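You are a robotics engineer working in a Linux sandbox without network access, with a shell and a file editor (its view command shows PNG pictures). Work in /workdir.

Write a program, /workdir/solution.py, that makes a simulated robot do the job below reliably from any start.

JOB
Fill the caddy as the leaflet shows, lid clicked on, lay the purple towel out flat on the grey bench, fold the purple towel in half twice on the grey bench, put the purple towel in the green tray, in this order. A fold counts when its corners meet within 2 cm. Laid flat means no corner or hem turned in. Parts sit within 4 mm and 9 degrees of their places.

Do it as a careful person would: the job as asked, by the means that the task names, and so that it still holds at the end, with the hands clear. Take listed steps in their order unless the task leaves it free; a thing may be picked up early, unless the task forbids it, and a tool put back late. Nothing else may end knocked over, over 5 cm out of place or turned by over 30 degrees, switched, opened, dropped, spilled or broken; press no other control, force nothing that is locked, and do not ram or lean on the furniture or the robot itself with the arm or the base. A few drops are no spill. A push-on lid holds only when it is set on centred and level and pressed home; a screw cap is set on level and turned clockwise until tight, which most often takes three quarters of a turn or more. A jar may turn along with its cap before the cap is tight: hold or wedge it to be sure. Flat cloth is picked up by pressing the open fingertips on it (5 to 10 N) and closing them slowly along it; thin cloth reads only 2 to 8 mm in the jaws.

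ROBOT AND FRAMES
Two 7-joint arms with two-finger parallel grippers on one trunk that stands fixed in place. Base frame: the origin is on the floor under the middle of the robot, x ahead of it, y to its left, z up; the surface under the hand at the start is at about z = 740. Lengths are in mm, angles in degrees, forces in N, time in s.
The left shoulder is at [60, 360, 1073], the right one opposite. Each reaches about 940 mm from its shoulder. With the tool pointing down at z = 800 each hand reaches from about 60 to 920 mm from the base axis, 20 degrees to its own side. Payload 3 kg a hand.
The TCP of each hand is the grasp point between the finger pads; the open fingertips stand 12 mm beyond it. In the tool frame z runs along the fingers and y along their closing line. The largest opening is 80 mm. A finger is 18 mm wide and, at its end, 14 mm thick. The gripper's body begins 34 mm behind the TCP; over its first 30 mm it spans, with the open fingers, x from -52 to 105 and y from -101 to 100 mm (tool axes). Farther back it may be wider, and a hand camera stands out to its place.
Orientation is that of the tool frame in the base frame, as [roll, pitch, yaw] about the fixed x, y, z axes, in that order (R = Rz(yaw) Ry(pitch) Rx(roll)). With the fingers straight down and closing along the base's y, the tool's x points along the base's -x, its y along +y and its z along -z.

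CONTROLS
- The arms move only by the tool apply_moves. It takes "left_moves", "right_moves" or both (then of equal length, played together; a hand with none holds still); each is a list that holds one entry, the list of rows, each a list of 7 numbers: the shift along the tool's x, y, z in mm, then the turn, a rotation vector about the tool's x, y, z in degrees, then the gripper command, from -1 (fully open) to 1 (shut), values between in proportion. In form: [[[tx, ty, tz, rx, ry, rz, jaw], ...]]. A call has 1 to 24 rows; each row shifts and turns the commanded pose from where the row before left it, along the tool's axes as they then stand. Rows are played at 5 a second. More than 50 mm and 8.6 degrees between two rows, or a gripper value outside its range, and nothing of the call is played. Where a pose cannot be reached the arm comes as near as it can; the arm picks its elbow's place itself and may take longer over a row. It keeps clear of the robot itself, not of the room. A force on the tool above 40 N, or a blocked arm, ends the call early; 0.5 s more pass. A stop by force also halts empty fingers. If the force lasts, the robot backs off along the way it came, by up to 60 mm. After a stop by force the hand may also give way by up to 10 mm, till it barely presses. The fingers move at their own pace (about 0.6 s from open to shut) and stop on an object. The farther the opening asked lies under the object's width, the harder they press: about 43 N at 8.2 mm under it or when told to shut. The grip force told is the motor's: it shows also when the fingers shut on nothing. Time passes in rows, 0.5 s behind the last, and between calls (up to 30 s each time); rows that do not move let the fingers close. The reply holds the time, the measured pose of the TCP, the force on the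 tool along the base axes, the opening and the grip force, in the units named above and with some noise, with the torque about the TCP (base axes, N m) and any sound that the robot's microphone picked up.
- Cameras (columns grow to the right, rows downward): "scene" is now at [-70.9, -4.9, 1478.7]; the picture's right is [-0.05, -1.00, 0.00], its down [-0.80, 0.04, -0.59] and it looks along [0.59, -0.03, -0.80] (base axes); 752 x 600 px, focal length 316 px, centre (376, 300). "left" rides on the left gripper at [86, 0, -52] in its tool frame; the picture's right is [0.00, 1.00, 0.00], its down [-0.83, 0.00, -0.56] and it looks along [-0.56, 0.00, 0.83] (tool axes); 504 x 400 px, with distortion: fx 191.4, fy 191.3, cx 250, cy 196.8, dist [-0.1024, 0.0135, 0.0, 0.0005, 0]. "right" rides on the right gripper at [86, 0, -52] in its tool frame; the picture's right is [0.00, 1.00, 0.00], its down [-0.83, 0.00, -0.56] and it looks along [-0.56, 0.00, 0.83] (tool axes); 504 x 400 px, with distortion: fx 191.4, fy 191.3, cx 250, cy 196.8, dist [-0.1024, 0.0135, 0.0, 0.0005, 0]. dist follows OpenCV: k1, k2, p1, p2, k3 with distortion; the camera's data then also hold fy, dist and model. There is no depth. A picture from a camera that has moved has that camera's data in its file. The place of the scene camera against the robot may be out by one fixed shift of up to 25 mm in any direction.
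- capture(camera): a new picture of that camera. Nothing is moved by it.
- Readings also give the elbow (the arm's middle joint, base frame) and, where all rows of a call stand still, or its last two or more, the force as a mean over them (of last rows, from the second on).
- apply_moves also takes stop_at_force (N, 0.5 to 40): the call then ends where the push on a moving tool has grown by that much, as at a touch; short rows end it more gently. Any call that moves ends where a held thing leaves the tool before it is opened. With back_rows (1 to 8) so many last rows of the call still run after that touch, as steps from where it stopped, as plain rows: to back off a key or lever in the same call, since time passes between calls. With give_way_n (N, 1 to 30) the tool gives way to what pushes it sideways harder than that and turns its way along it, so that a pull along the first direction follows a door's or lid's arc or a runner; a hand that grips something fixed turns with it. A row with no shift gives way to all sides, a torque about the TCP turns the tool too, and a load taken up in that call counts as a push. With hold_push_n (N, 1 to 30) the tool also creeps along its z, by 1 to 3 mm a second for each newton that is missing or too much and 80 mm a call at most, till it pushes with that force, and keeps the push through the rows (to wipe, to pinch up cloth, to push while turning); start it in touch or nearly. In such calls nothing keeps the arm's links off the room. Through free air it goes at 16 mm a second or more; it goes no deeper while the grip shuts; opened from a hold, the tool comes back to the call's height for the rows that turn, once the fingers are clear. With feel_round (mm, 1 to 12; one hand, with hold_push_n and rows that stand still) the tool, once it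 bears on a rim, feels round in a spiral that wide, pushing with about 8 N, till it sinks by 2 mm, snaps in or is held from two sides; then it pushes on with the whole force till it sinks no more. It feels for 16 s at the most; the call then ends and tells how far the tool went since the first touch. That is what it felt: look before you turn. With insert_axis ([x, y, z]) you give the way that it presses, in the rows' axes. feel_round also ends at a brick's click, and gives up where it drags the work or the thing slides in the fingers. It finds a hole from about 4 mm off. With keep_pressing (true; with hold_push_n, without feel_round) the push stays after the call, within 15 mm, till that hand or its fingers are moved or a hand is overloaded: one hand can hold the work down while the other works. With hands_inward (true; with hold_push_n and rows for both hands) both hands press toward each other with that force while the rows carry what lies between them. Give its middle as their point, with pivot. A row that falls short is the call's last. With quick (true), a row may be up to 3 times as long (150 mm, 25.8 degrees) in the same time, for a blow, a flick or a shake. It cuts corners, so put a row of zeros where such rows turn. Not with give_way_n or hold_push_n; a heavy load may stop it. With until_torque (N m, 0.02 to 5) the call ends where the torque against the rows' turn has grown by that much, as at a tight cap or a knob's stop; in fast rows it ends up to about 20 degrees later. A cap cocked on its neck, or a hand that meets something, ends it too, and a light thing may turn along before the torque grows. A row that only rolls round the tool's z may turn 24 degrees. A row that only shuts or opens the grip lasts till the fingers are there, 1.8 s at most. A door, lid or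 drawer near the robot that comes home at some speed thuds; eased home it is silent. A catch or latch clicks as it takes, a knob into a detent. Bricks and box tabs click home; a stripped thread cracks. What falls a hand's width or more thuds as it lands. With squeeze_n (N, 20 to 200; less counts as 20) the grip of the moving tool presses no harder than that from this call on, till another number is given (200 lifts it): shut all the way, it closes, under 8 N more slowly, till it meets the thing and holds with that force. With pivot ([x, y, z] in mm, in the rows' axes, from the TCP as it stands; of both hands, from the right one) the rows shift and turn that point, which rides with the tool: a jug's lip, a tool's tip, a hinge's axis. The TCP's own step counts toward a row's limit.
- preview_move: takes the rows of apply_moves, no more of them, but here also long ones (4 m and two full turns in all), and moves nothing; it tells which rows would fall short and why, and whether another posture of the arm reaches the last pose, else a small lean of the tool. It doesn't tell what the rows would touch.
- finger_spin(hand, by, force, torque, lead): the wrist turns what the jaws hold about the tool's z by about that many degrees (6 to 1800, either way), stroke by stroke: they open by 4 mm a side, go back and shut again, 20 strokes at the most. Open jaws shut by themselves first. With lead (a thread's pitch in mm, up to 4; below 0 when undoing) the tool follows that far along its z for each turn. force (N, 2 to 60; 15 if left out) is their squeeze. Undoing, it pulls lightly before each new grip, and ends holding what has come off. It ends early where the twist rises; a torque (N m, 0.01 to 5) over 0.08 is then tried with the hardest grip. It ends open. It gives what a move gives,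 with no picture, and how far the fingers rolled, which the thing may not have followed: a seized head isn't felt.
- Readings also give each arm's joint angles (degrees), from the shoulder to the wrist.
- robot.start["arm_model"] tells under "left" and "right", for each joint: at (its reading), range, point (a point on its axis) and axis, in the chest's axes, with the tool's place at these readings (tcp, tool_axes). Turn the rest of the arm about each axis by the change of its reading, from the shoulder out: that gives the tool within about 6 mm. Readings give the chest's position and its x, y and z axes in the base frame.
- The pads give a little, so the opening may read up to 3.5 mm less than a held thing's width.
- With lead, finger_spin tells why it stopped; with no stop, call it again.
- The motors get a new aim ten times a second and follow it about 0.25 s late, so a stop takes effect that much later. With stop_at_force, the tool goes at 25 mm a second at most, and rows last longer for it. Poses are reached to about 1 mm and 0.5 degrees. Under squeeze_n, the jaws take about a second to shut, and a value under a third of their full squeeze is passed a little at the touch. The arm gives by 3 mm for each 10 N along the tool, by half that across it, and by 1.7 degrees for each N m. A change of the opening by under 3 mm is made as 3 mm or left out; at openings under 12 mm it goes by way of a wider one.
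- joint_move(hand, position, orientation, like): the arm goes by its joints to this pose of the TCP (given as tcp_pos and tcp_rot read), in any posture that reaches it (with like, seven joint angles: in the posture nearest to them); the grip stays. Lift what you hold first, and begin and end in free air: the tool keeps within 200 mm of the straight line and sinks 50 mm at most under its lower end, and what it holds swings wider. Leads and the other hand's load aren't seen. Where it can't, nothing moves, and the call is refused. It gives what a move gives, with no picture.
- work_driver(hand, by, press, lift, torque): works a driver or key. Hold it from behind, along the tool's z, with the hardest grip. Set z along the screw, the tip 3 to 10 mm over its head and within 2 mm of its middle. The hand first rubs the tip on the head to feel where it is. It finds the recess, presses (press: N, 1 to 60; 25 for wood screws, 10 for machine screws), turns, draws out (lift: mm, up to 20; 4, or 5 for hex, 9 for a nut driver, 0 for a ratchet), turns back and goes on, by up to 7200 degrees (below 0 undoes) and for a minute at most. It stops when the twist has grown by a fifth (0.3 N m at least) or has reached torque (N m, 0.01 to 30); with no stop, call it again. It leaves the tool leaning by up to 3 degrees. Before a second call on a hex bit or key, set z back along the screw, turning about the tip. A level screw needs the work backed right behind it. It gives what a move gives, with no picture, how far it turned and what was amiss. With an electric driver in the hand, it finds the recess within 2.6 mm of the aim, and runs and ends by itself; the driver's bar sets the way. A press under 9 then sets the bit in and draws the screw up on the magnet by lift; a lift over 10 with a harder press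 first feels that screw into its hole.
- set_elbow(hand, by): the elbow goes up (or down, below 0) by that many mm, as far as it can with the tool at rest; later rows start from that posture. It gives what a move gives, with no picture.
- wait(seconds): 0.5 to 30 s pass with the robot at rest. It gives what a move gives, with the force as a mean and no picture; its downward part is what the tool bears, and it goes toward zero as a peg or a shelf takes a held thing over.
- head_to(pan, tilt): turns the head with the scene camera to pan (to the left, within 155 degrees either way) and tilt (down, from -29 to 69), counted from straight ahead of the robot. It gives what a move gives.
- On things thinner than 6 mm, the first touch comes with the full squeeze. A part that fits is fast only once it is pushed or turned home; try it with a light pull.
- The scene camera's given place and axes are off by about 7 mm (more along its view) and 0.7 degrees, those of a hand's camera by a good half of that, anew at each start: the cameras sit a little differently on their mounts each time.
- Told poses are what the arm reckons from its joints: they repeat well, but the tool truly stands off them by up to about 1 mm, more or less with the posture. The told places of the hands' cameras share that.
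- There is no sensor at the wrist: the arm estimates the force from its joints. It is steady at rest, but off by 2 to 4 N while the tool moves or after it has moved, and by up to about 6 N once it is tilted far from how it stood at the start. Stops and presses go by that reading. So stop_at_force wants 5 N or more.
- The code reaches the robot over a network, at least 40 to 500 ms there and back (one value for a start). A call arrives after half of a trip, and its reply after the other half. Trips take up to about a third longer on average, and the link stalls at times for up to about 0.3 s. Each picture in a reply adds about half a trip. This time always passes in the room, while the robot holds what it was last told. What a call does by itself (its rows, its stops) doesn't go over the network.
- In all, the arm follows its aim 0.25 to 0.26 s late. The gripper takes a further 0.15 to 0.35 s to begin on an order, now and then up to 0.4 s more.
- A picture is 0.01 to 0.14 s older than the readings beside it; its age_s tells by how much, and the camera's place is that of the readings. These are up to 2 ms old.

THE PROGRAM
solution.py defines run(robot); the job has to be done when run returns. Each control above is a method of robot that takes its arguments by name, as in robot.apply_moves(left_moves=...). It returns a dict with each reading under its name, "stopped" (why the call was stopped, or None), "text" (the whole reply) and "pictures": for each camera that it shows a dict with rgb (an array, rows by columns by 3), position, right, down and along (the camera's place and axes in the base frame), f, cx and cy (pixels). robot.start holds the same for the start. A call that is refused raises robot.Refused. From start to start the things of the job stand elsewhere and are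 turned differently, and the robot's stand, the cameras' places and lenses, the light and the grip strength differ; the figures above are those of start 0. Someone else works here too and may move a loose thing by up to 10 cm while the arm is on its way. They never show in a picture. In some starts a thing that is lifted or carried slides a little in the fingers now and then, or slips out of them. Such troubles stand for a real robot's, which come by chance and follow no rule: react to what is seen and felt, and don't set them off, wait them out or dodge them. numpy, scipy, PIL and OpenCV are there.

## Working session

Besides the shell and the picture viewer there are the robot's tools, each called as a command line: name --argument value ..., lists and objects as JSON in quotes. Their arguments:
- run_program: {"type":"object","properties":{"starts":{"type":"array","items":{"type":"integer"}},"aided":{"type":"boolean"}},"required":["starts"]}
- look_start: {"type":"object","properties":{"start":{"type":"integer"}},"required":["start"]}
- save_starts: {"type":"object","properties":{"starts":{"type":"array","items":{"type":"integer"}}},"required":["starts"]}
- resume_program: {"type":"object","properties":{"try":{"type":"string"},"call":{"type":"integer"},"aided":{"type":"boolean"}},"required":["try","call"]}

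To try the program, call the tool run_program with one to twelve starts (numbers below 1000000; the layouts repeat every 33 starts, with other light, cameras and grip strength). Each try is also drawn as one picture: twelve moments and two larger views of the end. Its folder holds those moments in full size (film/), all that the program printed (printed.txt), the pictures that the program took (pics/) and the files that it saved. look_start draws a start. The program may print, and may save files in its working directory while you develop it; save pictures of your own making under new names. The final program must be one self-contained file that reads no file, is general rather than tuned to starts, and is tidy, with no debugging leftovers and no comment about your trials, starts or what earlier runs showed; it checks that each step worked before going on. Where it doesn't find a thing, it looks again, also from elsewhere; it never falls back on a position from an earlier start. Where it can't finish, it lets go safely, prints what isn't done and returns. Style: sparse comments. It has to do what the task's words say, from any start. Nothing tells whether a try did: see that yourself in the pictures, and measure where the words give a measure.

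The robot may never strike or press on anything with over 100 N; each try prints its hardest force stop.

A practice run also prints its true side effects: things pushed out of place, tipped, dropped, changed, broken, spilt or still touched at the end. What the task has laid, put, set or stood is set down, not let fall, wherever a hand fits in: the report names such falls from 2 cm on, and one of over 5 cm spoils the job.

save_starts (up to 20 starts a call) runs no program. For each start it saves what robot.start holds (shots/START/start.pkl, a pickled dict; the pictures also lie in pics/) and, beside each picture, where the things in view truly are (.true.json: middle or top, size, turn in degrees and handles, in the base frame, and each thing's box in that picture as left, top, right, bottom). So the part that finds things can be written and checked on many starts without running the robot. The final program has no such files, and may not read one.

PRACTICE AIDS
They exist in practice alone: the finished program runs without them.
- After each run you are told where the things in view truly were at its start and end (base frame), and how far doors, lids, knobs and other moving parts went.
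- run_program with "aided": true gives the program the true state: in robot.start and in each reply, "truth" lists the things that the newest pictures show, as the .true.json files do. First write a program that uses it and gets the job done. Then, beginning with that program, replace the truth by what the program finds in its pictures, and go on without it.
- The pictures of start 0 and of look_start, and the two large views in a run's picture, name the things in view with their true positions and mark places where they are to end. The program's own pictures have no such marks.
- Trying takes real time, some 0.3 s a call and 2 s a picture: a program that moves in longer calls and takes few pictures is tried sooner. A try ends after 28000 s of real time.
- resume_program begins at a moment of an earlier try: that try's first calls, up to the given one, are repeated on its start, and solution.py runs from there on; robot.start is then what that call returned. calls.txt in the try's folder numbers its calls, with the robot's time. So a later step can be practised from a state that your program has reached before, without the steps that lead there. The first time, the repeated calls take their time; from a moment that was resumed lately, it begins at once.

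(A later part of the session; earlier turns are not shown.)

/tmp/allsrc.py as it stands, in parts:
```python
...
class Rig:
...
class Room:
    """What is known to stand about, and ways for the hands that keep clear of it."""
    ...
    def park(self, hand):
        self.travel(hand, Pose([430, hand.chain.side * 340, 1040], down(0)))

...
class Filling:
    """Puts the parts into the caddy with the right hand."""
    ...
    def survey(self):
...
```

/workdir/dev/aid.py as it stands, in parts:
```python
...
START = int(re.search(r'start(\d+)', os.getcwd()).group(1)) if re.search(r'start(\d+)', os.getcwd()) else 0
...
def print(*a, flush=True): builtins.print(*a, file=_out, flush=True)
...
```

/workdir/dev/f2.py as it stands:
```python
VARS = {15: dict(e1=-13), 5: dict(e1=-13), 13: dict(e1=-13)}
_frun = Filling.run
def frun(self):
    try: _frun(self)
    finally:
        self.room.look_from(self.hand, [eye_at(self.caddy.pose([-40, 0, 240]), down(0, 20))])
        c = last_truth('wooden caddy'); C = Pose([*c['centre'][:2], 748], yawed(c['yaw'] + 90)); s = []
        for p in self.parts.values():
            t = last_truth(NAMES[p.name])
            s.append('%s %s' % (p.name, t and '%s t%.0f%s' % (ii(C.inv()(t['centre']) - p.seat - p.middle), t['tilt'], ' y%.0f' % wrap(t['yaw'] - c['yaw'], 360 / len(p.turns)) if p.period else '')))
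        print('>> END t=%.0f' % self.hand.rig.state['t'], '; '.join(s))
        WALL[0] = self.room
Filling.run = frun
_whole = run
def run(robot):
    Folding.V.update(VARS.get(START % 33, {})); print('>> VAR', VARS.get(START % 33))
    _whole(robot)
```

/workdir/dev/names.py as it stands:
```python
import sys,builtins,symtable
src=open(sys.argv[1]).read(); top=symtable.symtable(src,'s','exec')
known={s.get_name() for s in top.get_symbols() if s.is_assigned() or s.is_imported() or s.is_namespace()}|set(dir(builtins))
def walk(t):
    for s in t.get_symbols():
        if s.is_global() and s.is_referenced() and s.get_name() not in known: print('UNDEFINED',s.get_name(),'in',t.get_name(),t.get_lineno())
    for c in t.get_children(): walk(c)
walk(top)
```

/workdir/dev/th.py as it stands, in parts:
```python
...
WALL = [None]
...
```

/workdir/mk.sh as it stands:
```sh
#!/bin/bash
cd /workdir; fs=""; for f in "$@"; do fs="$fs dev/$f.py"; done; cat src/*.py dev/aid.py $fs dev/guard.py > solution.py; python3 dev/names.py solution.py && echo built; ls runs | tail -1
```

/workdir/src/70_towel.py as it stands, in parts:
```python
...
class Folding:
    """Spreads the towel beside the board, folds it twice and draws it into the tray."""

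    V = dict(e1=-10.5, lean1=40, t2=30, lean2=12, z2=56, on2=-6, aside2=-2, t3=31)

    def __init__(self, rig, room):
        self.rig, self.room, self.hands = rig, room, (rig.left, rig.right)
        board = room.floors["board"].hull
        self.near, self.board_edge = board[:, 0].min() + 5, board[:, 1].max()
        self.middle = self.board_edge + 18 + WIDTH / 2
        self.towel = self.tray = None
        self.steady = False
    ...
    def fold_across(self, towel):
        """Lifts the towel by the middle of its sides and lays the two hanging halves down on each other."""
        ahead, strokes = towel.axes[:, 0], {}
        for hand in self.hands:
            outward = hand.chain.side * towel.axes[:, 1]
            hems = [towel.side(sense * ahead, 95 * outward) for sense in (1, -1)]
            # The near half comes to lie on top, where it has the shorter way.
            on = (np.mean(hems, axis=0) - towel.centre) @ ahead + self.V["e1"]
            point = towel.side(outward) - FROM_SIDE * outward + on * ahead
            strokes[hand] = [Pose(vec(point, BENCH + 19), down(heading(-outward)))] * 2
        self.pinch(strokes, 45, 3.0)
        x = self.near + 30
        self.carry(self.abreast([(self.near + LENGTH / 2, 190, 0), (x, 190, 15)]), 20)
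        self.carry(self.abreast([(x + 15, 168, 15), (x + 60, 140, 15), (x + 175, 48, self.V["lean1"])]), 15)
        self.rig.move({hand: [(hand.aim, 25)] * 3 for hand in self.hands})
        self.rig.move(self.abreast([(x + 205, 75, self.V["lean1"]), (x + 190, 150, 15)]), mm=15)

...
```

run_program --starts '[15,5,13]' --aided true

```text
start 15: the program ran to its end; ended at 506 s after 358 calls; force stops 0; side effects: none; picture: runs/045_start15/film.png
truly, at the start (base frame, mm): hand cream jar middle [453.0, -223.0, 765.0], turned -90.0 degrees; nail oil bottle middle [457.0, -340.0, 781.0], turned -106.0 degrees; nail file middle [316.0, -325.0, 805.0], turned -90.0 degrees; cuticle stick middle [317.0, -362.0, 805.0], turned -90.0 degrees; dotting pen middle [318.0, -402.0, 806.0], turned -90.0 degrees; dusting brush middle [365.0, -320.0, 787.0], turned 162.0 degrees; cream jar lid middle [388.0, -263.0, 754.0], turned -90.0 degrees; purple towel middle [444.0, -2.0, 754.0], its own corners [[460.0, 10.0, 743.0], [557.0, -78.0, 746.0], [390.0, -159.0, 743.0], [326.0, 96.0, 743.0]], 48% lying open; grey bench top [648.0, 2.0, 740.0], turned -90.0 degrees; green tray top [445.0, 301.0, 744.0], turned -89.0 degrees; wooden caddy middle [558.0, -303.0, 762.0], turned -90.0 degrees; caddy work board middle [453.0, -303.0, 755.0], turned -90.0 degrees; caddy leaflet middle [750.0, -82.0, 873.0], turned -88.0 degrees; laundry bin middle [781.0, -433.0, 770.0], turned -94.0 degrees; green tray middle [445.0, 301.0, 749.0], turned -89.0 degrees; pink t-shirt middle [762.0, 436.0, 775.0], its own corners (two of the hem, then the upper outer ends) [[786.0, 376.0, 741.0], [739.0, 426.0, 741.0], [772.0, 543.0, 741.0], [800.0, 460.0, 741.0]],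 the middle of its top edge [783.0, 452.0, 817.0], 17% lying open
truly, at the end (base frame, mm): hand cream jar middle [539.0, -230.0, 781.0], turned -27.0 degrees; nail oil bottle middle [539.0, -290.0, 797.0], turned -90.0 degrees; sanding block middle [539.0, -363.0, 776.0], turned -90.0 degrees; nail file middle [586.0, -225.0, 807.0], turned -90.0 degrees; cuticle stick middle [586.0, -270.0, 807.0], turned -179.0 degrees; dotting pen middle [586.0, -318.0, 808.0], turned 180.0 degrees; dusting brush middle [587.0, -375.0, 803.0], turned -168.0 degrees; cream jar lid middle [539.0, -230.0, 799.0], turned -151.0 degrees; purple towel middle [441.0, 301.0, 756.0], its own corners [[341.0, 273.0, 752.0], [343.0, 239.0, 747.0], [369.0, 252.0, 753.0], [374.0, 226.0, 767.0]], 29% lying open; grey bench top [648.0, 2.0, 740.0], turned -90.0 degrees; green tray top [445.0, 301.0, 744.0], turned -89.0 degrees; caddy work board middle [453.0, -303.0, 755.0], turned -90.0 degrees; green tray middle [445.0, 301.0, 749.0], turned -89.0 degrees; wooden caddy middle [558.0, -303.0, 762.0], turned -90.0 degrees; pink t-shirt middle [762.0, 436.0, 775.0], its own corners (two of the hem, then the upper outer ends) [[786.0, 376.0, 741.0], [739.0, 426.0, 741.0], [772.0, 543.0, 741.0], [800.0, 460.0, 741.0]], the middle of its top edge [783.0, 452.0, 817.0], 17% lying open

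start 5: the program ran to its end; ended at 728 s after 448 calls; force stops 0; side effects: none; picture: runs/045_start5/film.png
truly, at the start (base frame, mm): hand cream jar middle [453.0, -173.0, 765.0], turned -90.0 degrees; nail oil bottle middle [475.0, -234.0, 781.0], turned 158.0 degrees; sanding block middle [436.0, -507.0, 752.0], turned 179.0 degrees; nail file middle [316.0, -275.0, 805.0], turned -90.0 degrees; cuticle stick middle [317.0, -312.0, 805.0], turned -90.0 degrees; dotting pen middle [318.0, -352.0, 806.0], turned -90.0 degrees; dusting brush middle [442.0, -357.0, 787.0], turned 81.0 degrees; cream jar lid middle [383.0, -178.0, 754.0], turned -103.0 degrees; purple towel middle [444.0, 48.0, 754.0], its own corners [[460.0, 60.0, 743.0], [557.0, -28.0, 746.0], [390.0, -109.0, 743.0], [325.0, 146.0, 743.0]], 48% lying open; grey bench top [648.0, 52.0, 740.0], turned -90.0 degrees; green tray top [420.0, 343.0, 744.0], turned -85.0 degrees; caddy leaflet middle [792.0, 103.0, 873.0], turned -97.0 degrees; wooden caddy middle [558.0, -253.0, 762.0], turned -90.0 degrees; green tray middle [420.0, 343.0, 749.0], turned -85.0 degrees; caddy work board middle [453.0, -253.0, 755.0], turned -90.0 degrees
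truly, at the end (base frame, mm): hand cream jar middle [539.0, -181.0, 781.0], turned -73.0 degrees; nail oil bottle middle [538.0, -242.0, 797.0], turned -90.0 degrees; sanding block middle [413.0, -204.0, 760.0], turned 0.0 degrees; nail file middle [585.0, -174.0, 807.0], turned -90.0 degrees; cuticle stick middle [583.0, -224.0, 807.0], turned -16.0 degrees; dotting pen middle [587.0, -268.0, 808.0], turned 179.0 degrees; dusting brush middle [586.0, -325.0, 803.0], turned 95.0 degrees; cream jar lid middle [539.0, -181.0, 799.0], turned -102.0 degrees; purple towel middle [421.0, 346.0, 757.0], its own corners [[346.0, 279.0, 764.0], [329.0, 284.0, 748.0], [353.0, 279.0, 753.0], [365.0, 264.0, 760.0]], 28% lying open; grey bench top [648.0, 52.0, 740.0], turned -90.0 degrees; green tray top [420.0, 343.0, 744.0], turned -85.0 degrees; green tray middle [420.0, 343.0, 749.0], turned -85.0 degrees; caddy work board middle [453.0, -253.0, 755.0], turned -90.0 degrees; wooden caddy middle [558.0, -253.0, 762.0], turned -90.0 degrees; pink t-shirt middle [762.0, 486.0, 775.0], its own corners (two of the hem, then the upper outer ends) [[786.0, 426.0, 741.0], [739.0, 476.0, 741.0], [772.0, 593.0, 741.0], [800.0, 510.0, 741.0]], the middle of its top edge [783.0, 502.0, 817.0], 17% lying open

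start 13: the program ran to its end; ended at 492 s after 326 calls; force stops 0; side effects: none; picture: runs/045_start13/film.png
truly, at the start (base frame, mm): hand cream jar middle [453.0, -173.0, 765.0], turned -90.0 degrees; nail oil bottle middle [373.0, -287.0, 781.0], turned 59.0 degrees; sanding block middle [327.0, -433.0, 752.0], turned -169.0 degrees; nail file middle [316.0, -275.0, 805.0], turned -90.0 degrees; cuticle stick middle [317.0, -312.0, 805.0], turned -90.0 degrees; dotting pen middle [318.0, -352.0, 806.0], turned -90.0 degrees; dusting brush middle [400.0, -344.0, 787.0], turned 45.0 degrees; cream jar lid middle [373.0, -170.0, 754.0], turned -9.0 degrees; purple towel middle [444.0, 48.0, 754.0], its own corners [[460.0, 60.0, 743.0], [557.0, -28.0, 746.0], [390.0, -109.0, 743.0], [325.0, 146.0, 743.0]], 48% lying open; grey bench top [648.0, 52.0, 740.0], turned -90.0 degrees; green tray top [441.0, 337.0, 744.0], turned -73.0 degrees; wooden caddy middle [558.0, -253.0, 762.0], turned -90.0 degrees; green tray middle [441.0, 337.0, 749.0], turned -73.0 degrees; caddy work board middle [453.0, -253.0, 755.0], turned -90.0 degrees; caddy leaflet middle [769.0, -17.0, 873.0], turned -84.0 degrees; laundry bin middle [805.0, -369.0, 770.0], turned -88.0 degrees
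truly, at the end (base frame, mm): hand cream jar middle [538.0, -180.0, 781.0], turned -90.0 degrees; nail oil bottle middle [538.0, -240.0, 797.0], turned -90.0 degrees; sanding block middle [537.0, -312.0, 776.0], turned 90.0 degrees; nail file middle [585.0, -174.0, 807.0], turned -90.0 degrees; cuticle stick middle [586.0, -219.0, 807.0], turned -179.0 degrees; dotting pen middle [585.0, -268.0, 808.0], turned 150.0 degrees; dusting brush middle [585.0, -325.0, 803.0], turned 104.0 degrees; cream jar lid middle [538.0, -180.0, 799.0], turned -39.0 degrees; purple towel middle [436.0, 329.0, 756.0], its own corners [[339.0, 288.0, 749.0], [359.0, 248.0, 749.0], [384.0, 249.0, 753.0], [385.0, 244.0, 767.0]], 29% lying open; grey bench top [648.0, 52.0, 740.0], turned -90.0 degrees; green tray top [441.0, 337.0, 744.0], turned -73.0 degrees; green tray middle [441.0, 337.0, 749.0], turned -73.0 degrees; caddy work board middle [453.0, -253.0, 755.0], turned -90.0 degrees; wooden caddy middle [558.0, -252.0, 762.0], turned -90.0 degrees; pink t-shirt middle [762.0, 486.0, 775.0], its own corners (two of the hem, then the upper outer ends) [[786.0, 426.0, 741.0], [739.0, 476.0, 741.0], [772.0, 593.0, 741.0], [800.0, 510.0, 741.0]], the middle of its top edge [783.0, 502.0, 817.0], 17% lying open
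```

```bash
cd /workdir && python3 sum.py 045
```

```text
== 045_start13 {'e1': -13}
   #39 NOTE lower_in jar put_in True calls 10 [-1.3 -0.5  0.4]
   #64 NOTE lower_in lid put_in False calls 3 [0.2 0.6 8.4]
   #78 NOTE withdraw block pick_up
   #138 stick carry apply     REFUSED joint_move it found no way there; nothing moved
   #180 NOTE lower_in file put_in True calls 12 [ 1.2  0.6 -0.8]
   #245 END t=339 jar [0,0,0] t0; lid [0,0,0] t0; block [-1,0,0] t0 y0; bottle [0,0,0] t0 y0; stick [0,3,0] t3; file [-1,0,0] t0 y0; brush [-1,-1,2] t0; pen [-1,0,0] t0
   #273 [339,279] y-1 b6 a1.00 | FLAT 1.0 7.0
   #281 fold_across pinch apply  ! stopped in row 14 (left hand): the held thing left the tool
   #284 CLEAR fold_across right 2
   #290 [182,288] y0 b12 a0.54 | STRIP right [26,-6] left [23,-2] z[8,9] 0.52 35.0
   #302 [181,156] y1 b18 a0.28 | PACK B[25,-3] C[26,-10] D[1,16] z[6,8,21,19] spread 36 0.28 38.0
   #323 [194,163] y3 b22 a0.29 | PACK B[25,0] C[26,-5] D[-18,41] z[9,13,27,9] spread 64 0.29 38.0
   gaps ['[4.5, 4.6]', '[4.2, 4.3]', '[4.7]', '[7.3]'] 
== 045_start15 {'e1': -13}
  looks {'block': 4, 'bottle': 3}
   #167 CLOSE bottle False 0.36 err [ 0.3 -0.  -0. ] tilt 0.3/0 yaw 0.0 true miss [1. 1. 0.]
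   #171 NOTE candidates bottle [([540.0, -289.0, 797.0], 0)] ([539.0, -290.0, 797.0], 0)
   #285 END t=366 jar [1,1,0] t0; lid [1,1,0] t0; block [1,0,0] t0 y0; bottle [1,1,0] t0 y0; stick [0,3,0] t3; file [0,0,0] t0 y0; brush [1,0,2] t0; pen [0,1,0] t0
   #313 [338,279] y0 b4 a1.00 | FLAT 1.0 8.0
   #323 CLEAR fold_across right 2
   #329 [187,288] y1 b10 a0.55 | STRIP right [28,-1] left [29,-3] z[9,9] 0.55 31.0
   #341 [186,170] y4 b30 a0.29 | PACK B[27,1] C[40,-24] D[7,19] z[4,9,22,11] spread 53 0.29 39.0
   #356 [181,161] y-7 b17 a0.27 | PACK B[24,16] C[32,-9] D[-6,34] z[7,13,27,12] spread 57 0.29 37.0
   gaps ['[4.3, 4.3]', '[3.9, 3.9]', '[5.5]', '[7.0]'] 
== 045_start5 {'e1': -13}
  looks {'block': 16}
   #70 TROUBLE block install there is no room to grasp the block
   #277 TROUBLE block install the block does not sit in its place
   #285 CLOSE block False 0.00 err [-21.3  74.6   0.3] tilt 0.0/0 yaw -5.3 true miss [-104.   34.  -16.]
   #289 NOTE candidates block [([434.0, -281.0, 760.0], 0)] ([434.0, -279.0, 760.0], 0)
   #322 block pick_up apply  ! stopped in row 2 (right hand): the held thing left the tool
   #367 TROUBLE block install the block does not sit in its place
   #373 END t=568 jar [1,0,0] t0; lid [1,0,0] t0; block [-125,109,-16] t0 y-90; bottle [0,-1,0] t0 y0; stick [-3,-1,0] t4; file [-1,1,0] t2 y0; brush [0,0,2] t0; pen [1,1,0] t0
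   #399 [338,280] y1 b8 a0.99 | FLAT 1.0 7.0
   #409 CLEAR fold_across right 2
   #415 [179,287] y1 b14 a0.53 | STRIP right [25,-9] left [13,-10] z[7,9] 0.53 40.0
   #427 [180,154] y2 b24 a0.27 | PACK B[25,-11] C[34,-26] D[21,-11] z[4,9,18,21] spread 43 0.28 45.0
   #446 [186,152] y4 b21 a0.27 | PACK B[24,-7] C[35,-22] D[17,-6] z[8,13,20,24] spread 41 0.28 42.0
   #448 Not done: filling the caddy: the block does not sit in its place
   gaps ['[4.8, 4.4]', '[4.8, 4.8]', '[5.4]', '[9.5]'] 
```

```bash
cd /workdir && grep -E "^>> (PLAN|CLOSE|NOTE|TROUBLE|MISSED|INHAND).*block" runs/045_start5/out.txt | cut -c1-200 | head -50; for r in 037 038 039 040 041 042 043 044; do for d in runs/${r}_*; do echo -n "$d $(grep -h '>> VAR' $d/out.txt | cut -c8-100) "; grep -ho "STRIP.*" $d/out.txt | head -1; done; done 2>/dev/null | grep STRIP | sed 's/runs.//' | cut -c1-190
```

```text
>> CLOSE block True 0.87 err [-0.4  0.2 -0.1] tilt 0.0/0 yaw -0.2 true miss [-102. -194.  -24.]
>> PLAN block inf None
>> PLAN block inf None
>> TROUBLE block install there is no room to grasp the block
>> CLOSE block True 0.84 err [-0.9 -0.3 -0. ] tilt 0.0/0 yaw -0.3 true miss [-102. -194.  -24.]
>> PLAN block inf None
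>> PLAN block 56 ('-91/-30', '0/-29', 70, array([ 0. ,  0. , 30.4]))
>> CLOSE block True 0.80 err [-0.3 -1.4  0.3] tilt 0.0/0 yaw -0.1 true miss [-126.  109.  -16.]
>> PLAN block 94 ('0/41', '-179/42', 70, array([ 0. ,  0. , 30.4]))
>> PLAN block 10 ('-90/21', '0/22', 24, array([ 0.,  0., 30.]))
>> CLOSE block True 0.78 err [-0.1 -1.1  0.4] tilt 0.0/0 yaw 0.1 true miss [-127.  109.  -16.]
>> PLAN block 88 ('-89/41', '-179/42', 70, array([ 0. ,  0. , 30.4]))
>> PLAN block 0 ('0/0', '0/0', 24, array([ 0. ,  0. , 27.5]))
>> CLOSE block True 0.78 err [-0.2 -0.7  0.3] tilt 0.0/0 yaw -0.2 true miss [-125.  109.  -16.]
>> PLAN block 90 ('-90/41', '-179/42', 70, array([ 0. ,  0. , 30.4]))
>> PLAN block 0 ('0/0', '0/0', 24, array([ 0. ,  0. , 27.5]))
>> CLOSE block True 0.78 err [-0.2 -1.   0.3] tilt 0.0/0 yaw -0.4 true miss [-125.  109.  -16.]
>> PLAN block 97 ('89/42', '-179/42', 70, array([ 0. ,  0. , 30.4]))
>> PLAN block 0 ('0/0', '0/0', 24, array([ 0. ,  0. , 27.5]))
>> CLOSE block True 0.78 err [ 0.2 -0.8  0.4] tilt 0.0/0 yaw -0.0 true miss [-126.  109.  -16.]
>> PLAN block 89 ('-90/41', '-179/42', 70, array([ 0. ,  0. , 30.4]))
>> PLAN block 0 ('0/0', '0/0', 24, array([ 0. ,  0. , 27.5]))
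>> CLOSE block True 0.78 err [-0.3 -0.4  0.3] tilt 0.0/0 yaw -0.3 true miss [-125.  109.  -16.]
>> TROUBLE block install the block does not sit in its place
>> CLOSE block False 0.00 err [-21.3  74.6   0.3] tilt 0.0/0 yaw -5.3 true miss [-104.   34.  -16.]
>> NOTE candidates block [([434.0, -281.0, 760.0], 0)] ([434.0, -279.0, 760.0], 0)
>> CLOSE block True 0.82 err [-0.  -1.1  0.1] tilt 0.0/0 yaw 0.3 true miss [-104.   34.  -16.]
>> PLAN block 86 ('-84/41', '179/41', 70, array([ 0. ,  0. , 30.4]))
>> PLAN block 0 ('5/0', '0/0', 24, array([ 0. ,  0. , 27.5]))
>> CLOSE block True 0.77 err [-0.2 -1.2  0.3] tilt 0.0/0 yaw 0.2 true miss [-125.  109.  -16.]
>> PLAN block 89 ('-89/41', '179/41', 70, array([ 0. ,  0. , 30.4]))
>> PLAN block 0 ('0/0', '0/0', 24, array([ 0. ,  0. , 27.5]))
>> CLOSE block True 0.77 err [-0.4 -0.9  0.2] tilt 0.0/0 yaw 0.0 true miss [-125.  109.  -16.]
>> PLAN block 89 ('-89/42', '179/41', 70, array([ 0. ,  0. , 30.4]))
>> PLAN block 0 ('0/0', '0/0', 24, array([ 0. ,  0. , 27.5]))
>> CLOSE block True 0.78 err [-0.1 -1.1  0.4] tilt 0.0/0 yaw -0.2 true miss [-125.  109.  -16.]
>> PLAN block 89 ('-90/42', '179/41', 70, array([ 0. ,  0. , 30.4]))
>> PLAN block 0 ('0/0', '0/0', 24, array([ 0. ,  0. , 27.5]))
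>> CLOSE block True 0.79 err [-0.3 -0.8  0.4] tilt 0.0/0 yaw 0.2 true miss [-126.  109.  -16.]
>> PLAN block 88 ('-89/41', '179/41', 70, array([ 0. ,  0. , 30.4]))
>> PLAN block 0 ('0/0', '0/0', 24, array([ 0. ,  0. , 27.5]))
>> CLOSE block True 0.77 err [-0.5 -0.9  0.2] tilt 0.0/0 yaw -0.1 true miss [-125.  109.  -16.]
>> PLAN block 89 ('-90/42', '179/41', 70, array([ 0. ,  0. , 30.4]))
>> PLAN block 0 ('0/0', '0/0', 24, array([ 0. ,  0. , 27.5]))
>> CLOSE block True 0.77 err [-0.4 -1.   0.3] tilt 0.0/0 yaw -0.2 true miss [-125.  109.  -16.]
>> TROUBLE block install the block does not sit in its place
037_start2  runs/037_start35  runs/037_start68  runs/038_start2  runs/038_start35  runs/038_start68  runs/039_start1 {'la': 17, 'ra': 20, 'e1': 0, 'o1': 40, 'lean': 25, 'e2': 0, 'o2': 60, 't
043_start10 {'lean2': 0, 'z2': 65, 'on2': -15} STRIP right [13,-10] left [5,-13] z[7,9] 0.52 20.0
043_start2 {'t2': 38} STRIP right [9,-6] left [4,-8] z[8,9] 0.52 18.0
043_start5 {'t2': 41, 't3': 25} STRIP right [6,-8] left [3,-7] z[6,9] 0.53 17.0
044_start13 {'t2': 28} runs/044_start22 {'t2': 31} STRIP right [29,-10] left [9,-11] z[7,9] 0.53 28.0
044_start24 {'t2': 29} STRIP right [10,-7] left [-4,-11] z[7,9] 0.53 19.0
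044_start31 {'t2': 30} STRIP right [4,-6] left [1,-5] z[7,9] 0.52 16.0
044_start32 {'t2': 33} STRIP right [12,-10] left [-1,-12] z[7,9] 0.54 19.0
044_start9 {'t2': 27} STRIP right [13,-15] left [1,-13] z[5,9] 0.54 19.0
```

```bash
cd /workdir && for d in runs/03[4-9]_* runs/04[0-2]_*; do echo "$(basename $d) $(grep -h 'VAR' $d/out.txt | head -1 | cut -c8-130 | tr -d "' ") :: $(grep -hE 'STRIP|FOLD1|fold1|OFFS' $d/out.txt | head -1 | cut -c1-140)"; done | cut -c1-260; cat dev/h1.py; cat dev/b3.py
```

```text
034_start211 708000 :: OFFS pinched [[14, 10], [10, 4], [0, 0], [2, -5]] spread 19
035_start11  :: 
035_start20  :: >> SEE #65 size [172. 290.] yaw 1.2 blunt 17 area 0.54 | STRIP right [ -6. -13.] left [-21. -21.] 0.52 760.0
035_start3  :: 
035_start6  :: >> SEE #70 size [159. 303.] yaw 1.0 blunt 14 area 0.50 | STRIP right [ 13. -12.] left [ 15. -19.] 0.49 779.0
036_start1 {} :: >> SEE #55 [171,285] y0 b9 a0.53 | STRIP right [1,-5] left [-5,-13] z[7,9] 0.51 20.0
036_start10 {lay_sweep:24,sweep1:30,sweep2:46} :: 
036_start13 {lay:(38,35,10),sweep1:34,sweep2:40} :: 
036_start17 {lay:(42,45,30),sweep1:0,sweep2:0} :: 
036_start19 {lay_sweep:24,sweep1:30,sweep2:40,lean2:0} :: >> SEE #57 [168,296] y-5 b24 a0.52 | STRIP right [28,-7] left [-5,-25] z[11,8] 0.52 36.0
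036_start2 {sweep1:0,sweep2:0} :: >> SEE #69 [168,282] y-1 b7 a0.52 | STRIP right [0,5] left [2,-8] z[9,9] 0.51 23.0
036_start20 {sweep1:30,sweep2:40} :: 
036_start22 {sweep1:0,sweep2:40} :: 
036_start24 {lay:(38,35,20),land:(52,40,25),sweep1:0,sweep2:0} :: 
036_start31 {sweep1:30,sweep2:0} :: 
036_start32 {sweep1:30,sweep2:43} :: 
036_start5 {lay_sweep:24,sweep1:30,sweep2:40} :: >> SEE #103 [168,297] y-5 b17 a0.53 | STRIP right [19,-13] left [-2,-23] z[8,9] 0.52 24.0
037_start2  :: 
037_start35  :: 
037_start68  :: 
038_start2  :: 
038_start35  :: 
038_start68  :: 
039_start1 {la:17,ra:20,e1:0,o1:40,lean:25,e2:0,o2:60,tray:hang} :: 
039_start10 {la:20,ra:23,e1:4,o1:40,lean:25,e2:4,o2:50,tray:low} :: 
039_start5 {la:14,ra:16,e1:0,o1:50,lean:0,e2:0,o2:75,tray:low} :: 
040_start1 {e1:-7,o1:40,sw:27,e2:10,o2:60,tilt:8,tray:(70,35,35)} :: 
040_start10 {e1:-5,o1:40,sw:30,e2:12,o2:60,tilt:5,tray:(60,22,0)} :: 
040_start5 {e1:-8,o1:50,sw:24,e2:8,o2:50,tilt:12,tray:(50,25,25)} :: 
041_start1 {lean:35,at:50,e2:7.7,o2:60} :: 
041_start10 {lean:30,at:80,e2:7.7,o2:60} :: 
041_start13 {lean:35,at:60,e2:0,o2:60} :: 
041_start5 {lean:42,at:65,e2:7.7,o2:50} :: 
042_start1 {t:22,lean:30,z:50,sw:0,tray:(45,60,(8,22))} :: 
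042_start10 {t:32,lean:30,z:50,sw:40,tray:(30,45,(10,25))} :: 
042_start13 {t:45,lean:30,z:50,sw:40,tray:(45,60,(8,8))} :: 
042_start17 {t:32,lean:0,z:65,sw:0,tray:(60,75,(8,8))} :: 
042_start24 {t:15,lean:20,z:45,sw:0,tray:(30,45,(0,0))} :: 
042_start5 {t:32,lean:30,z:50,sw:0,tray:(60,75,(8,20))} :: 
VARS = {
 1: dict(t2=31), 2: dict(t2=38), 5: dict(t2=41, t3=25), 10: dict(lean2=0, z2=65, on2=-15), 13: dict(lean2=25, z2=50, on2=5, t3=37),
 19: dict(e1=-10.5), 20: dict(e1=-7), 32: dict(), 22: dict(),
}
def run(robot):
    rig = Rig(robot); room = Room(rig); F = Filling(rig, room)
    Folding.V.update(VARS.get(START % 33, {})); print('>> VAR', VARS.get(START % 33))
    try:
        room.park(rig.left)
        F.survey(); WALL[0] = room
        Folding(rig, room).run()
    except Trouble as e: print('>> TROUBLE', e)
from off import *
import sys
d=glob.glob('/workdir/runs/'+sys.argv[1])[0]; ims=[]
for k,v in enumerate(load(d)):
    if any(s in v.tag for s in sys.argv[2].split(',')):
        im=np.clip(bgr(v)*1.3,0,255).astype(np.uint8)
        if len(sys.argv)>4: im=cv2.resize(im[60:300,110:390],None,fx=1.3,fy=1.3,interpolation=cv2.INTER_CUBIC)
        cv2.putText(im,'%d %s'%(k,v.tag),(4,16),0,.5,(0,255,0),1); ims.append(im)
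a,b=map(int,sys.argv[3].split(':'))
tile(ims[a:b],4,1 if len(sys.argv)>4 else .7)
```

```bash
cd /workdir && for d in runs/039_* runs/04[0-2]_*; do echo "$(basename $d) $(grep -h 'VAR' $d/out.txt | head -1 | cut -c8-130 | tr -d "' ") :: $(grep -h '^>>' $d/out.txt | grep -vE 'VAR|MOUNT|WALL' | sed 's/>> //' | cut -c1-110 | tr -s ' ' | sed -n '2,5p' | tr '\n' ';')"; done | cut -c1-420; ls runs/045_start13/film | head -20
```

```text
039_start1 {la:17,ra:20,e1:0,o1:40,lean:25,e2:0,o2:60,tray:hang} :: #16 flat [[332,139,6],[333,-138,4],[-3,-129,3],[-3,141,3]] A [333,-138] z [4,3,3,6] open 1.0 top 7.0 gaps [59.;#22 pinched [[308,141,5],[311,-136,4],[20,-134,3],[19,141,3]] A [311,-136] z [4,3,3,5] open 0.9 top 46.0 gaps ;#23 strip hanging right [-11,0] left [-6,1] w 276/277 A [79,-136] z [24,25,24,25] open 0.11 top 190.0 gaps [4.;#25 strip held righ
039_start10 {la:20,ra:23,e1:4,o1:40,lean:25,e2:4,o2:50,tray:low} :: #16 flat [[337,123,4],[316,-153,6],[-17,-120,3],[1,143,3]] A [316,-153] z [6,3,3,4] open 1.0 top 7.0 gaps [60.;#22 pinched [[302,136,4],[299,-142,6],[8,-127,3],[31,146,3]] A [299,-142] z [6,3,3,4] open 0.86 top 42.0 gaps ;#23 strip hanging right [-30,-10] left [-12,-13] w 274/270 A [92,-129] z [22,24,26,42] open 0.13 top 186.0 gap;#25 strip held righ
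039_start5 {la:14,ra:16,e1:0,o1:50,lean:0,e2:0,o2:75,tray:low} :: #16 flat [[332,139,4],[332,-138,5],[-6,-138,3],[-6,135,3]] A [332,-138] z [5,3,3,4] open 1.0 top 6.0 gaps [59.;#22 pinched [[306,138,4],[306,-139,5],[17,-139,3],[17,139,3]] A [306,-139] z [5,3,3,4] open 0.9 top 47.0 gaps ;#23 strip hanging right [-21,-3] left [-16,1] w 275/279 A [92,-137] z [24,24,24,24] open 0.08 top 192.0 gaps [;#25 strip held right 
040_start1 {e1:-7,o1:40,sw:27,e2:10,o2:60,tilt:8,tray:(70,35,35)} :: #16 flat [[333,141,4],[336,-135,5],[-1,-139,3],[-3,136,3]] A [336,-135] z [5,3,3,4] open 1.0 top 6.0 gaps [59.;#23 pinched [[307,141,4],[307,-135,5],[31,-141,3],[30,137,3]] A [307,-135] z [5,3,3,4] open 0.84 top 43.0 gaps;#24 strip hanging right [-15,-9] left [-8,-4] w 272/276 A [79,-133] z [25,45,40,27] open 0.12 top 188.0 gaps [;#25 strip held rig
040_start10 {e1:-5,o1:40,sw:30,e2:12,o2:60,tilt:5,tray:(60,22,0)} :: #16 flat [[332,134,3],[330,-141,3],[-6,-142,3],[-6,131,3]] A [330,-141] z [3,3,3,3] open 1.0 top 8.0 gaps [59.;#22 pinched [[303,136,3],[301,-140,3],[12,-142,3],[12,137,3]] A [301,-140] z [3,3,3,3] open 0.9 top 41.0 gaps ;#23 strip hanging right [-6,-3] left [-6,3] w 272/278 A [53,-137] z [25,24,27,27] open 0.12 top 184.0 gaps [3.;#24 strip held rig
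040_start5 {e1:-8,o1:50,sw:24,e2:8,o2:50,tilt:12,tray:(50,25,25)} :: #16 flat [[333,141,4],[333,-137,5],[-2,-141,3],[-5,132,3]] A [333,-137] z [5,3,3,4] open 1.0 top 6.0 gaps [60.;#22 pinched [[304,140,4],[302,-136,5],[26,-141,3],[28,138,3]] A [302,-136] z [5,3,3,4] open 0.86 top 44.0 gaps;#23 strip hanging right [-15,-8] left [-7,-5] w 275/278 A [74,-135] z [21,40,40,28] open 0.1 top 188.0 gaps [4;#24 strip held rig
041_start1 {lean:35,at:50,e2:7.7,o2:60} :: #16 flat [[335,144,3],[336,-135,3],[0,-135,3],[-1,139,3]] A [336,-135] z [3,3,3,3] open 1.0 top 6.0 gaps [60.1;#23 pinched [[306,146,3],[307,-131,3],[31,-144,3],[18,133,3]] A [307,-131] z [3,3,3,3] open 0.86 top 44.0 gaps;#24 strip hanging right [1,-10] left [1,-11] w 277/276 A [67,-134] z [25,44,39,27] open 0.13 top 188.0 gaps [4;#25 strip held right [8,-10] left [8,-10] w 
041_start10 {lean:30,at:80,e2:7.7,o2:60} :: #16 flat [[332,137,3],[331,-140,3],[-5,-142,3],[-6,130,3]] A [331,-140] z [3,3,3,3] open 1.0 top 7.0 gaps [59.;#22 pinched [[299,140,3],[300,-137,3],[22,-142,3],[27,136,3]] A [300,-137] z [3,3,3,3] open 0.84 top 43.0 gaps;#23 strip hanging right [-4,-5] left [1,-7] w 275/273 A [62,-138] z [24,39,41,26] open 0.1 top 187.0 gaps [4.2;#24 strip held right [11,-6] left [10,-5] w
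041_start13 {lean:35,at:60,e2:0,o2:60} :: #16 flat [[332,140,4],[333,-137,5],[-4,-139,3],[-5,136,3]] A [333,-137] z [5,3,3,4] open 1.0 top 6.0 gaps [59.;#22 pinched [[300,144,5],[303,-131,5],[25,-139,3],[27,139,3]] A [303,-131] z [5,3,3,5] open 0.84 top 43.0 gaps;#23 strip hanging right [-11,-13] left [-8,-8] w 273/278 A [66,-127] z [20,40,41,31] open 0.1 top 189.0 gaps [;#24 strip held right [9,-11] left [-8,-9] w 2
041_start5 {lean:42,at:65,e2:7.7,o2:50} :: #16 flat [[332,142,4],[334,-136,5],[0,-141,3],[-5,131,3]] A [334,-136] z [5,3,3,4] open 1.0 top 6.0 gaps [60.2;#22 pinched [[302,144,4],[304,-132,5],[28,-145,3],[21,134,3]] A [304,-132] z [5,3,3,4] open 0.84 top 43.0 gaps;#23 strip hanging right [-10,-12] left [-7,-8] w 274/277 A [70,-131] z [21,40,42,27] open 0.11 top 188.0 gaps ;#24 strip held right [5,-9] left [1,-7] w 27
042_start1 {t:22,lean:30,z:50,sw:0,tray:(45,60,(8,22))} :: #16 flat [[333,139,3],[330,-139,3],[-6,-136,3],[-5,138,3]] A [330,-139] z [3,3,3,3] open 1.0 top 6.0 gaps [59.;#22 pinched [[302,148,3],[310,-130,3],[25,-139,3],[25,138,3]] A [310,-130] z [3,3,3,3] open 0.86 top 44.0 gaps;#23 strip hanging right [-5,-12] left [1,-12] w 277/276 A [61,-127] z [23,44,42,32] open 0.12 top 188.0 gaps [;#24 strip held right [14,-11
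042_start10 {t:32,lean:30,z:50,sw:40,tray:(30,45,(10,25))} :: #16 flat [[333,140,3],[333,-138,3],[-3,-140,3],[-4,134,3]] A [333,-138] z [3,3,3,3] open 1.0 top 6.0 gaps [59.;#22 pinched [[302,144,3],[302,-133,3],[26,-144,3],[23,134,3]] A [302,-133] z [3,3,3,3] open 0.84 top 43.0 gaps;#23 strip hanging right [1,-12] left [-1,-10] w 275/277 A [56,-131] z [23,39,40,29] open 0.1 top 188.0 gaps [3;#24 strip held right [10,
042_start13 {t:45,lean:30,z:50,sw:40,tray:(45,60,(8,8))} :: #16 flat [[332,139,6],[331,-139,3],[-6,-130,3],[-3,140,3]] A [331,-139] z [3,3,3,6] open 1.0 top 7.0 gaps [60.;#22 pinched [[302,145,6],[300,-132,3],[23,-135,3],[27,142,3]] A [300,-132] z [3,3,3,6] open 0.85 top 44.0 gaps;#23 strip hanging right [0,-10] left [-10,-7] w 274/277 A [52,-125] z [22,40,40,30] open 0.1 top 188.0 gaps [4;#24 strip held right [10,-9
042_start17 {t:32,lean:0,z:65,sw:0,tray:(60,75,(8,8))} :: #16 flat [[329,141,4],[329,-136,5],[-8,-132,3],[-7,138,3]] A [329,-136] z [5,3,3,4] open 1.0 top 7.0 gaps [60.;#22 pinched [[299,145,4],[297,-130,5],[23,-143,3],[12,134,3]] A [297,-130] z [5,3,3,4] open 0.85 top 43.0 gaps;#23 strip hanging right [-5,-16] left [-6,-11] w 272/277 A [55,-124] z [20,40,41,29] open 0.11 top 188.0 gaps ;#24 strip held right [10,-14]
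042_start24 {t:15,lean:20,z:45,sw:0,tray:(30,45,(0,0))} :: #16 flat [[326,141,7],[326,-137,3],[-11,-133,3],[-10,139,3]] A [326,-137] z [3,3,3,7] open 1.0 top 7.0 gaps [6;#22 pinched [[293,147,6],[296,-131,3],[18,-135,3],[20,142,3]] A [296,-131] z [3,3,3,6] open 0.86 top 45.0 gaps;#23 strip hanging right [-5,-9] left [-8,-6] w 275/278 A [53,-127] z [24,41,41,32] open 0.1 top 189.0 gaps [4.;#24 strip held right [11,-9]
042_start5 {t:32,lean:30,z:50,sw:0,tray:(60,75,(8,20))} :: #16 flat [[333,142,4],[336,-136,5],[0,-143,3],[-5,131,3]] A [336,-136] z [5,3,3,4] open 1.0 top 6.0 gaps [60.2;#22 pinched [[304,144,4],[305,-132,5],[27,-143,3],[24,136,3]] A [305,-132] z [5,3,3,4] open 0.85 top 43.0 gaps;#23 strip hanging right [-14,-12] left [-17,-7] w 273/278 A [72,-132] z [21,39,43,23] open 0.11 top 187.0 gaps;#24 strip held right [9,-8] 
00_0s.png
01_27s.png
02_49s.png
03_71s.png
04_94s.png
05_125s.png
06_167s.png
07_207s.png
08_259s.png
09_321s.png
10_402s.png
11_492s.png
```

```bash
cd /workdir/dev && python3 b3.py 045_start13 towel,fold,draw 0:8 && ls -la ../pics/a.png
```

```text
-rw-r--r-- 1 agent agent 1128956 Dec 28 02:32 ../pics/a.png
```

View /workdir/pics/a.png

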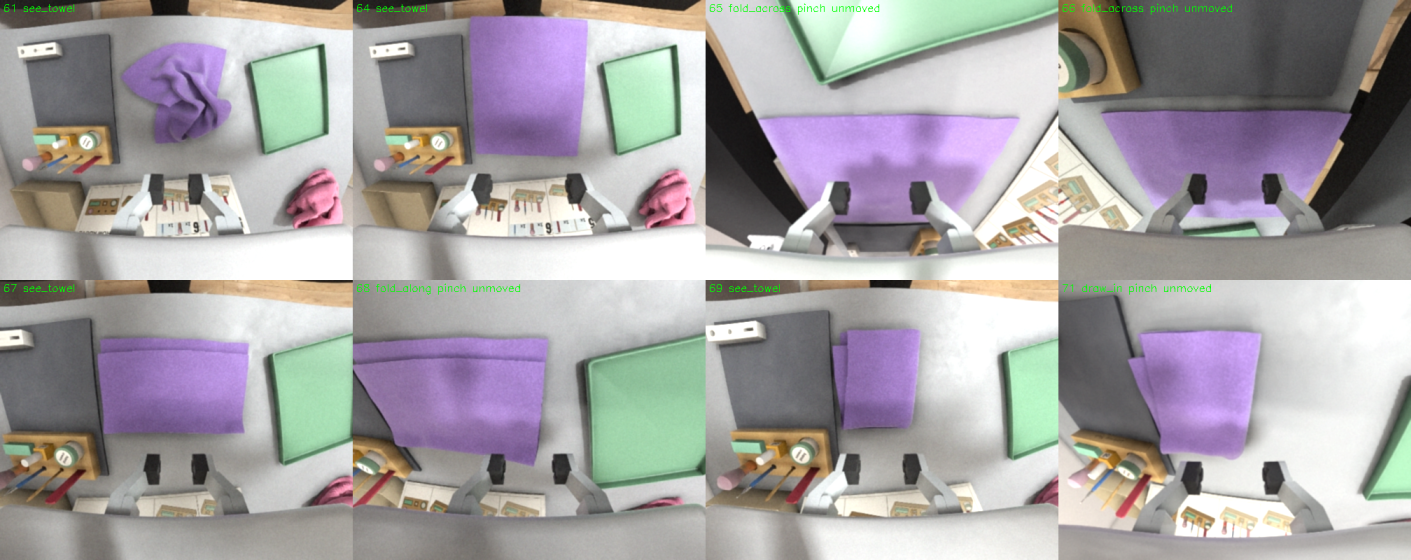

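```bash
cd /workdir && python3 - <<'E'
s=open('src/70_towel.py').read()
s=s.replace('V = dict(e1=-10.5, lean1=40,','V = dict(e1=(-10.5, -10.5), lean1=40,').replace('+ self.V["e1"]','+ self.V["e1"][hand is self.rig.right]')
open('src/70_towel.py','w').write(s)
open('dev/h1.py','w').write('''def run(robot):
    rig = Rig(robot); room = Room(rig); F = Filling(rig, room)
    Folding.V.update(VARS.get(START, {})); print('>> VAR', VARS.get(START))
    try:
        room.park(rig.left)
        F.survey(); WALL[0] = room
        Folding(rig, room).run()
    except Trouble as e: print('>> TROUBLE', e)
''')
open('dev/vars.py','w').write('''VARS = {34: dict(e1=(-8, -8)), 43: dict(e1=(-5.5, -5.5)), 50: dict(e1=(-3, -3)), 52: dict(e1=(-10, -5)), 53: dict(e1=(-8, -3)), 55: dict(e1=(-11, -2))}
''')
s=open('dev/f2.py').read()
s='\n'.join(s.split('\n')[1:]).replace('VARS.get(START % 33','VARS.get(START')
open('dev/f2.py','w').write(s)
E
./mk.sh vars th h1
```

```text
built
045_start5
```

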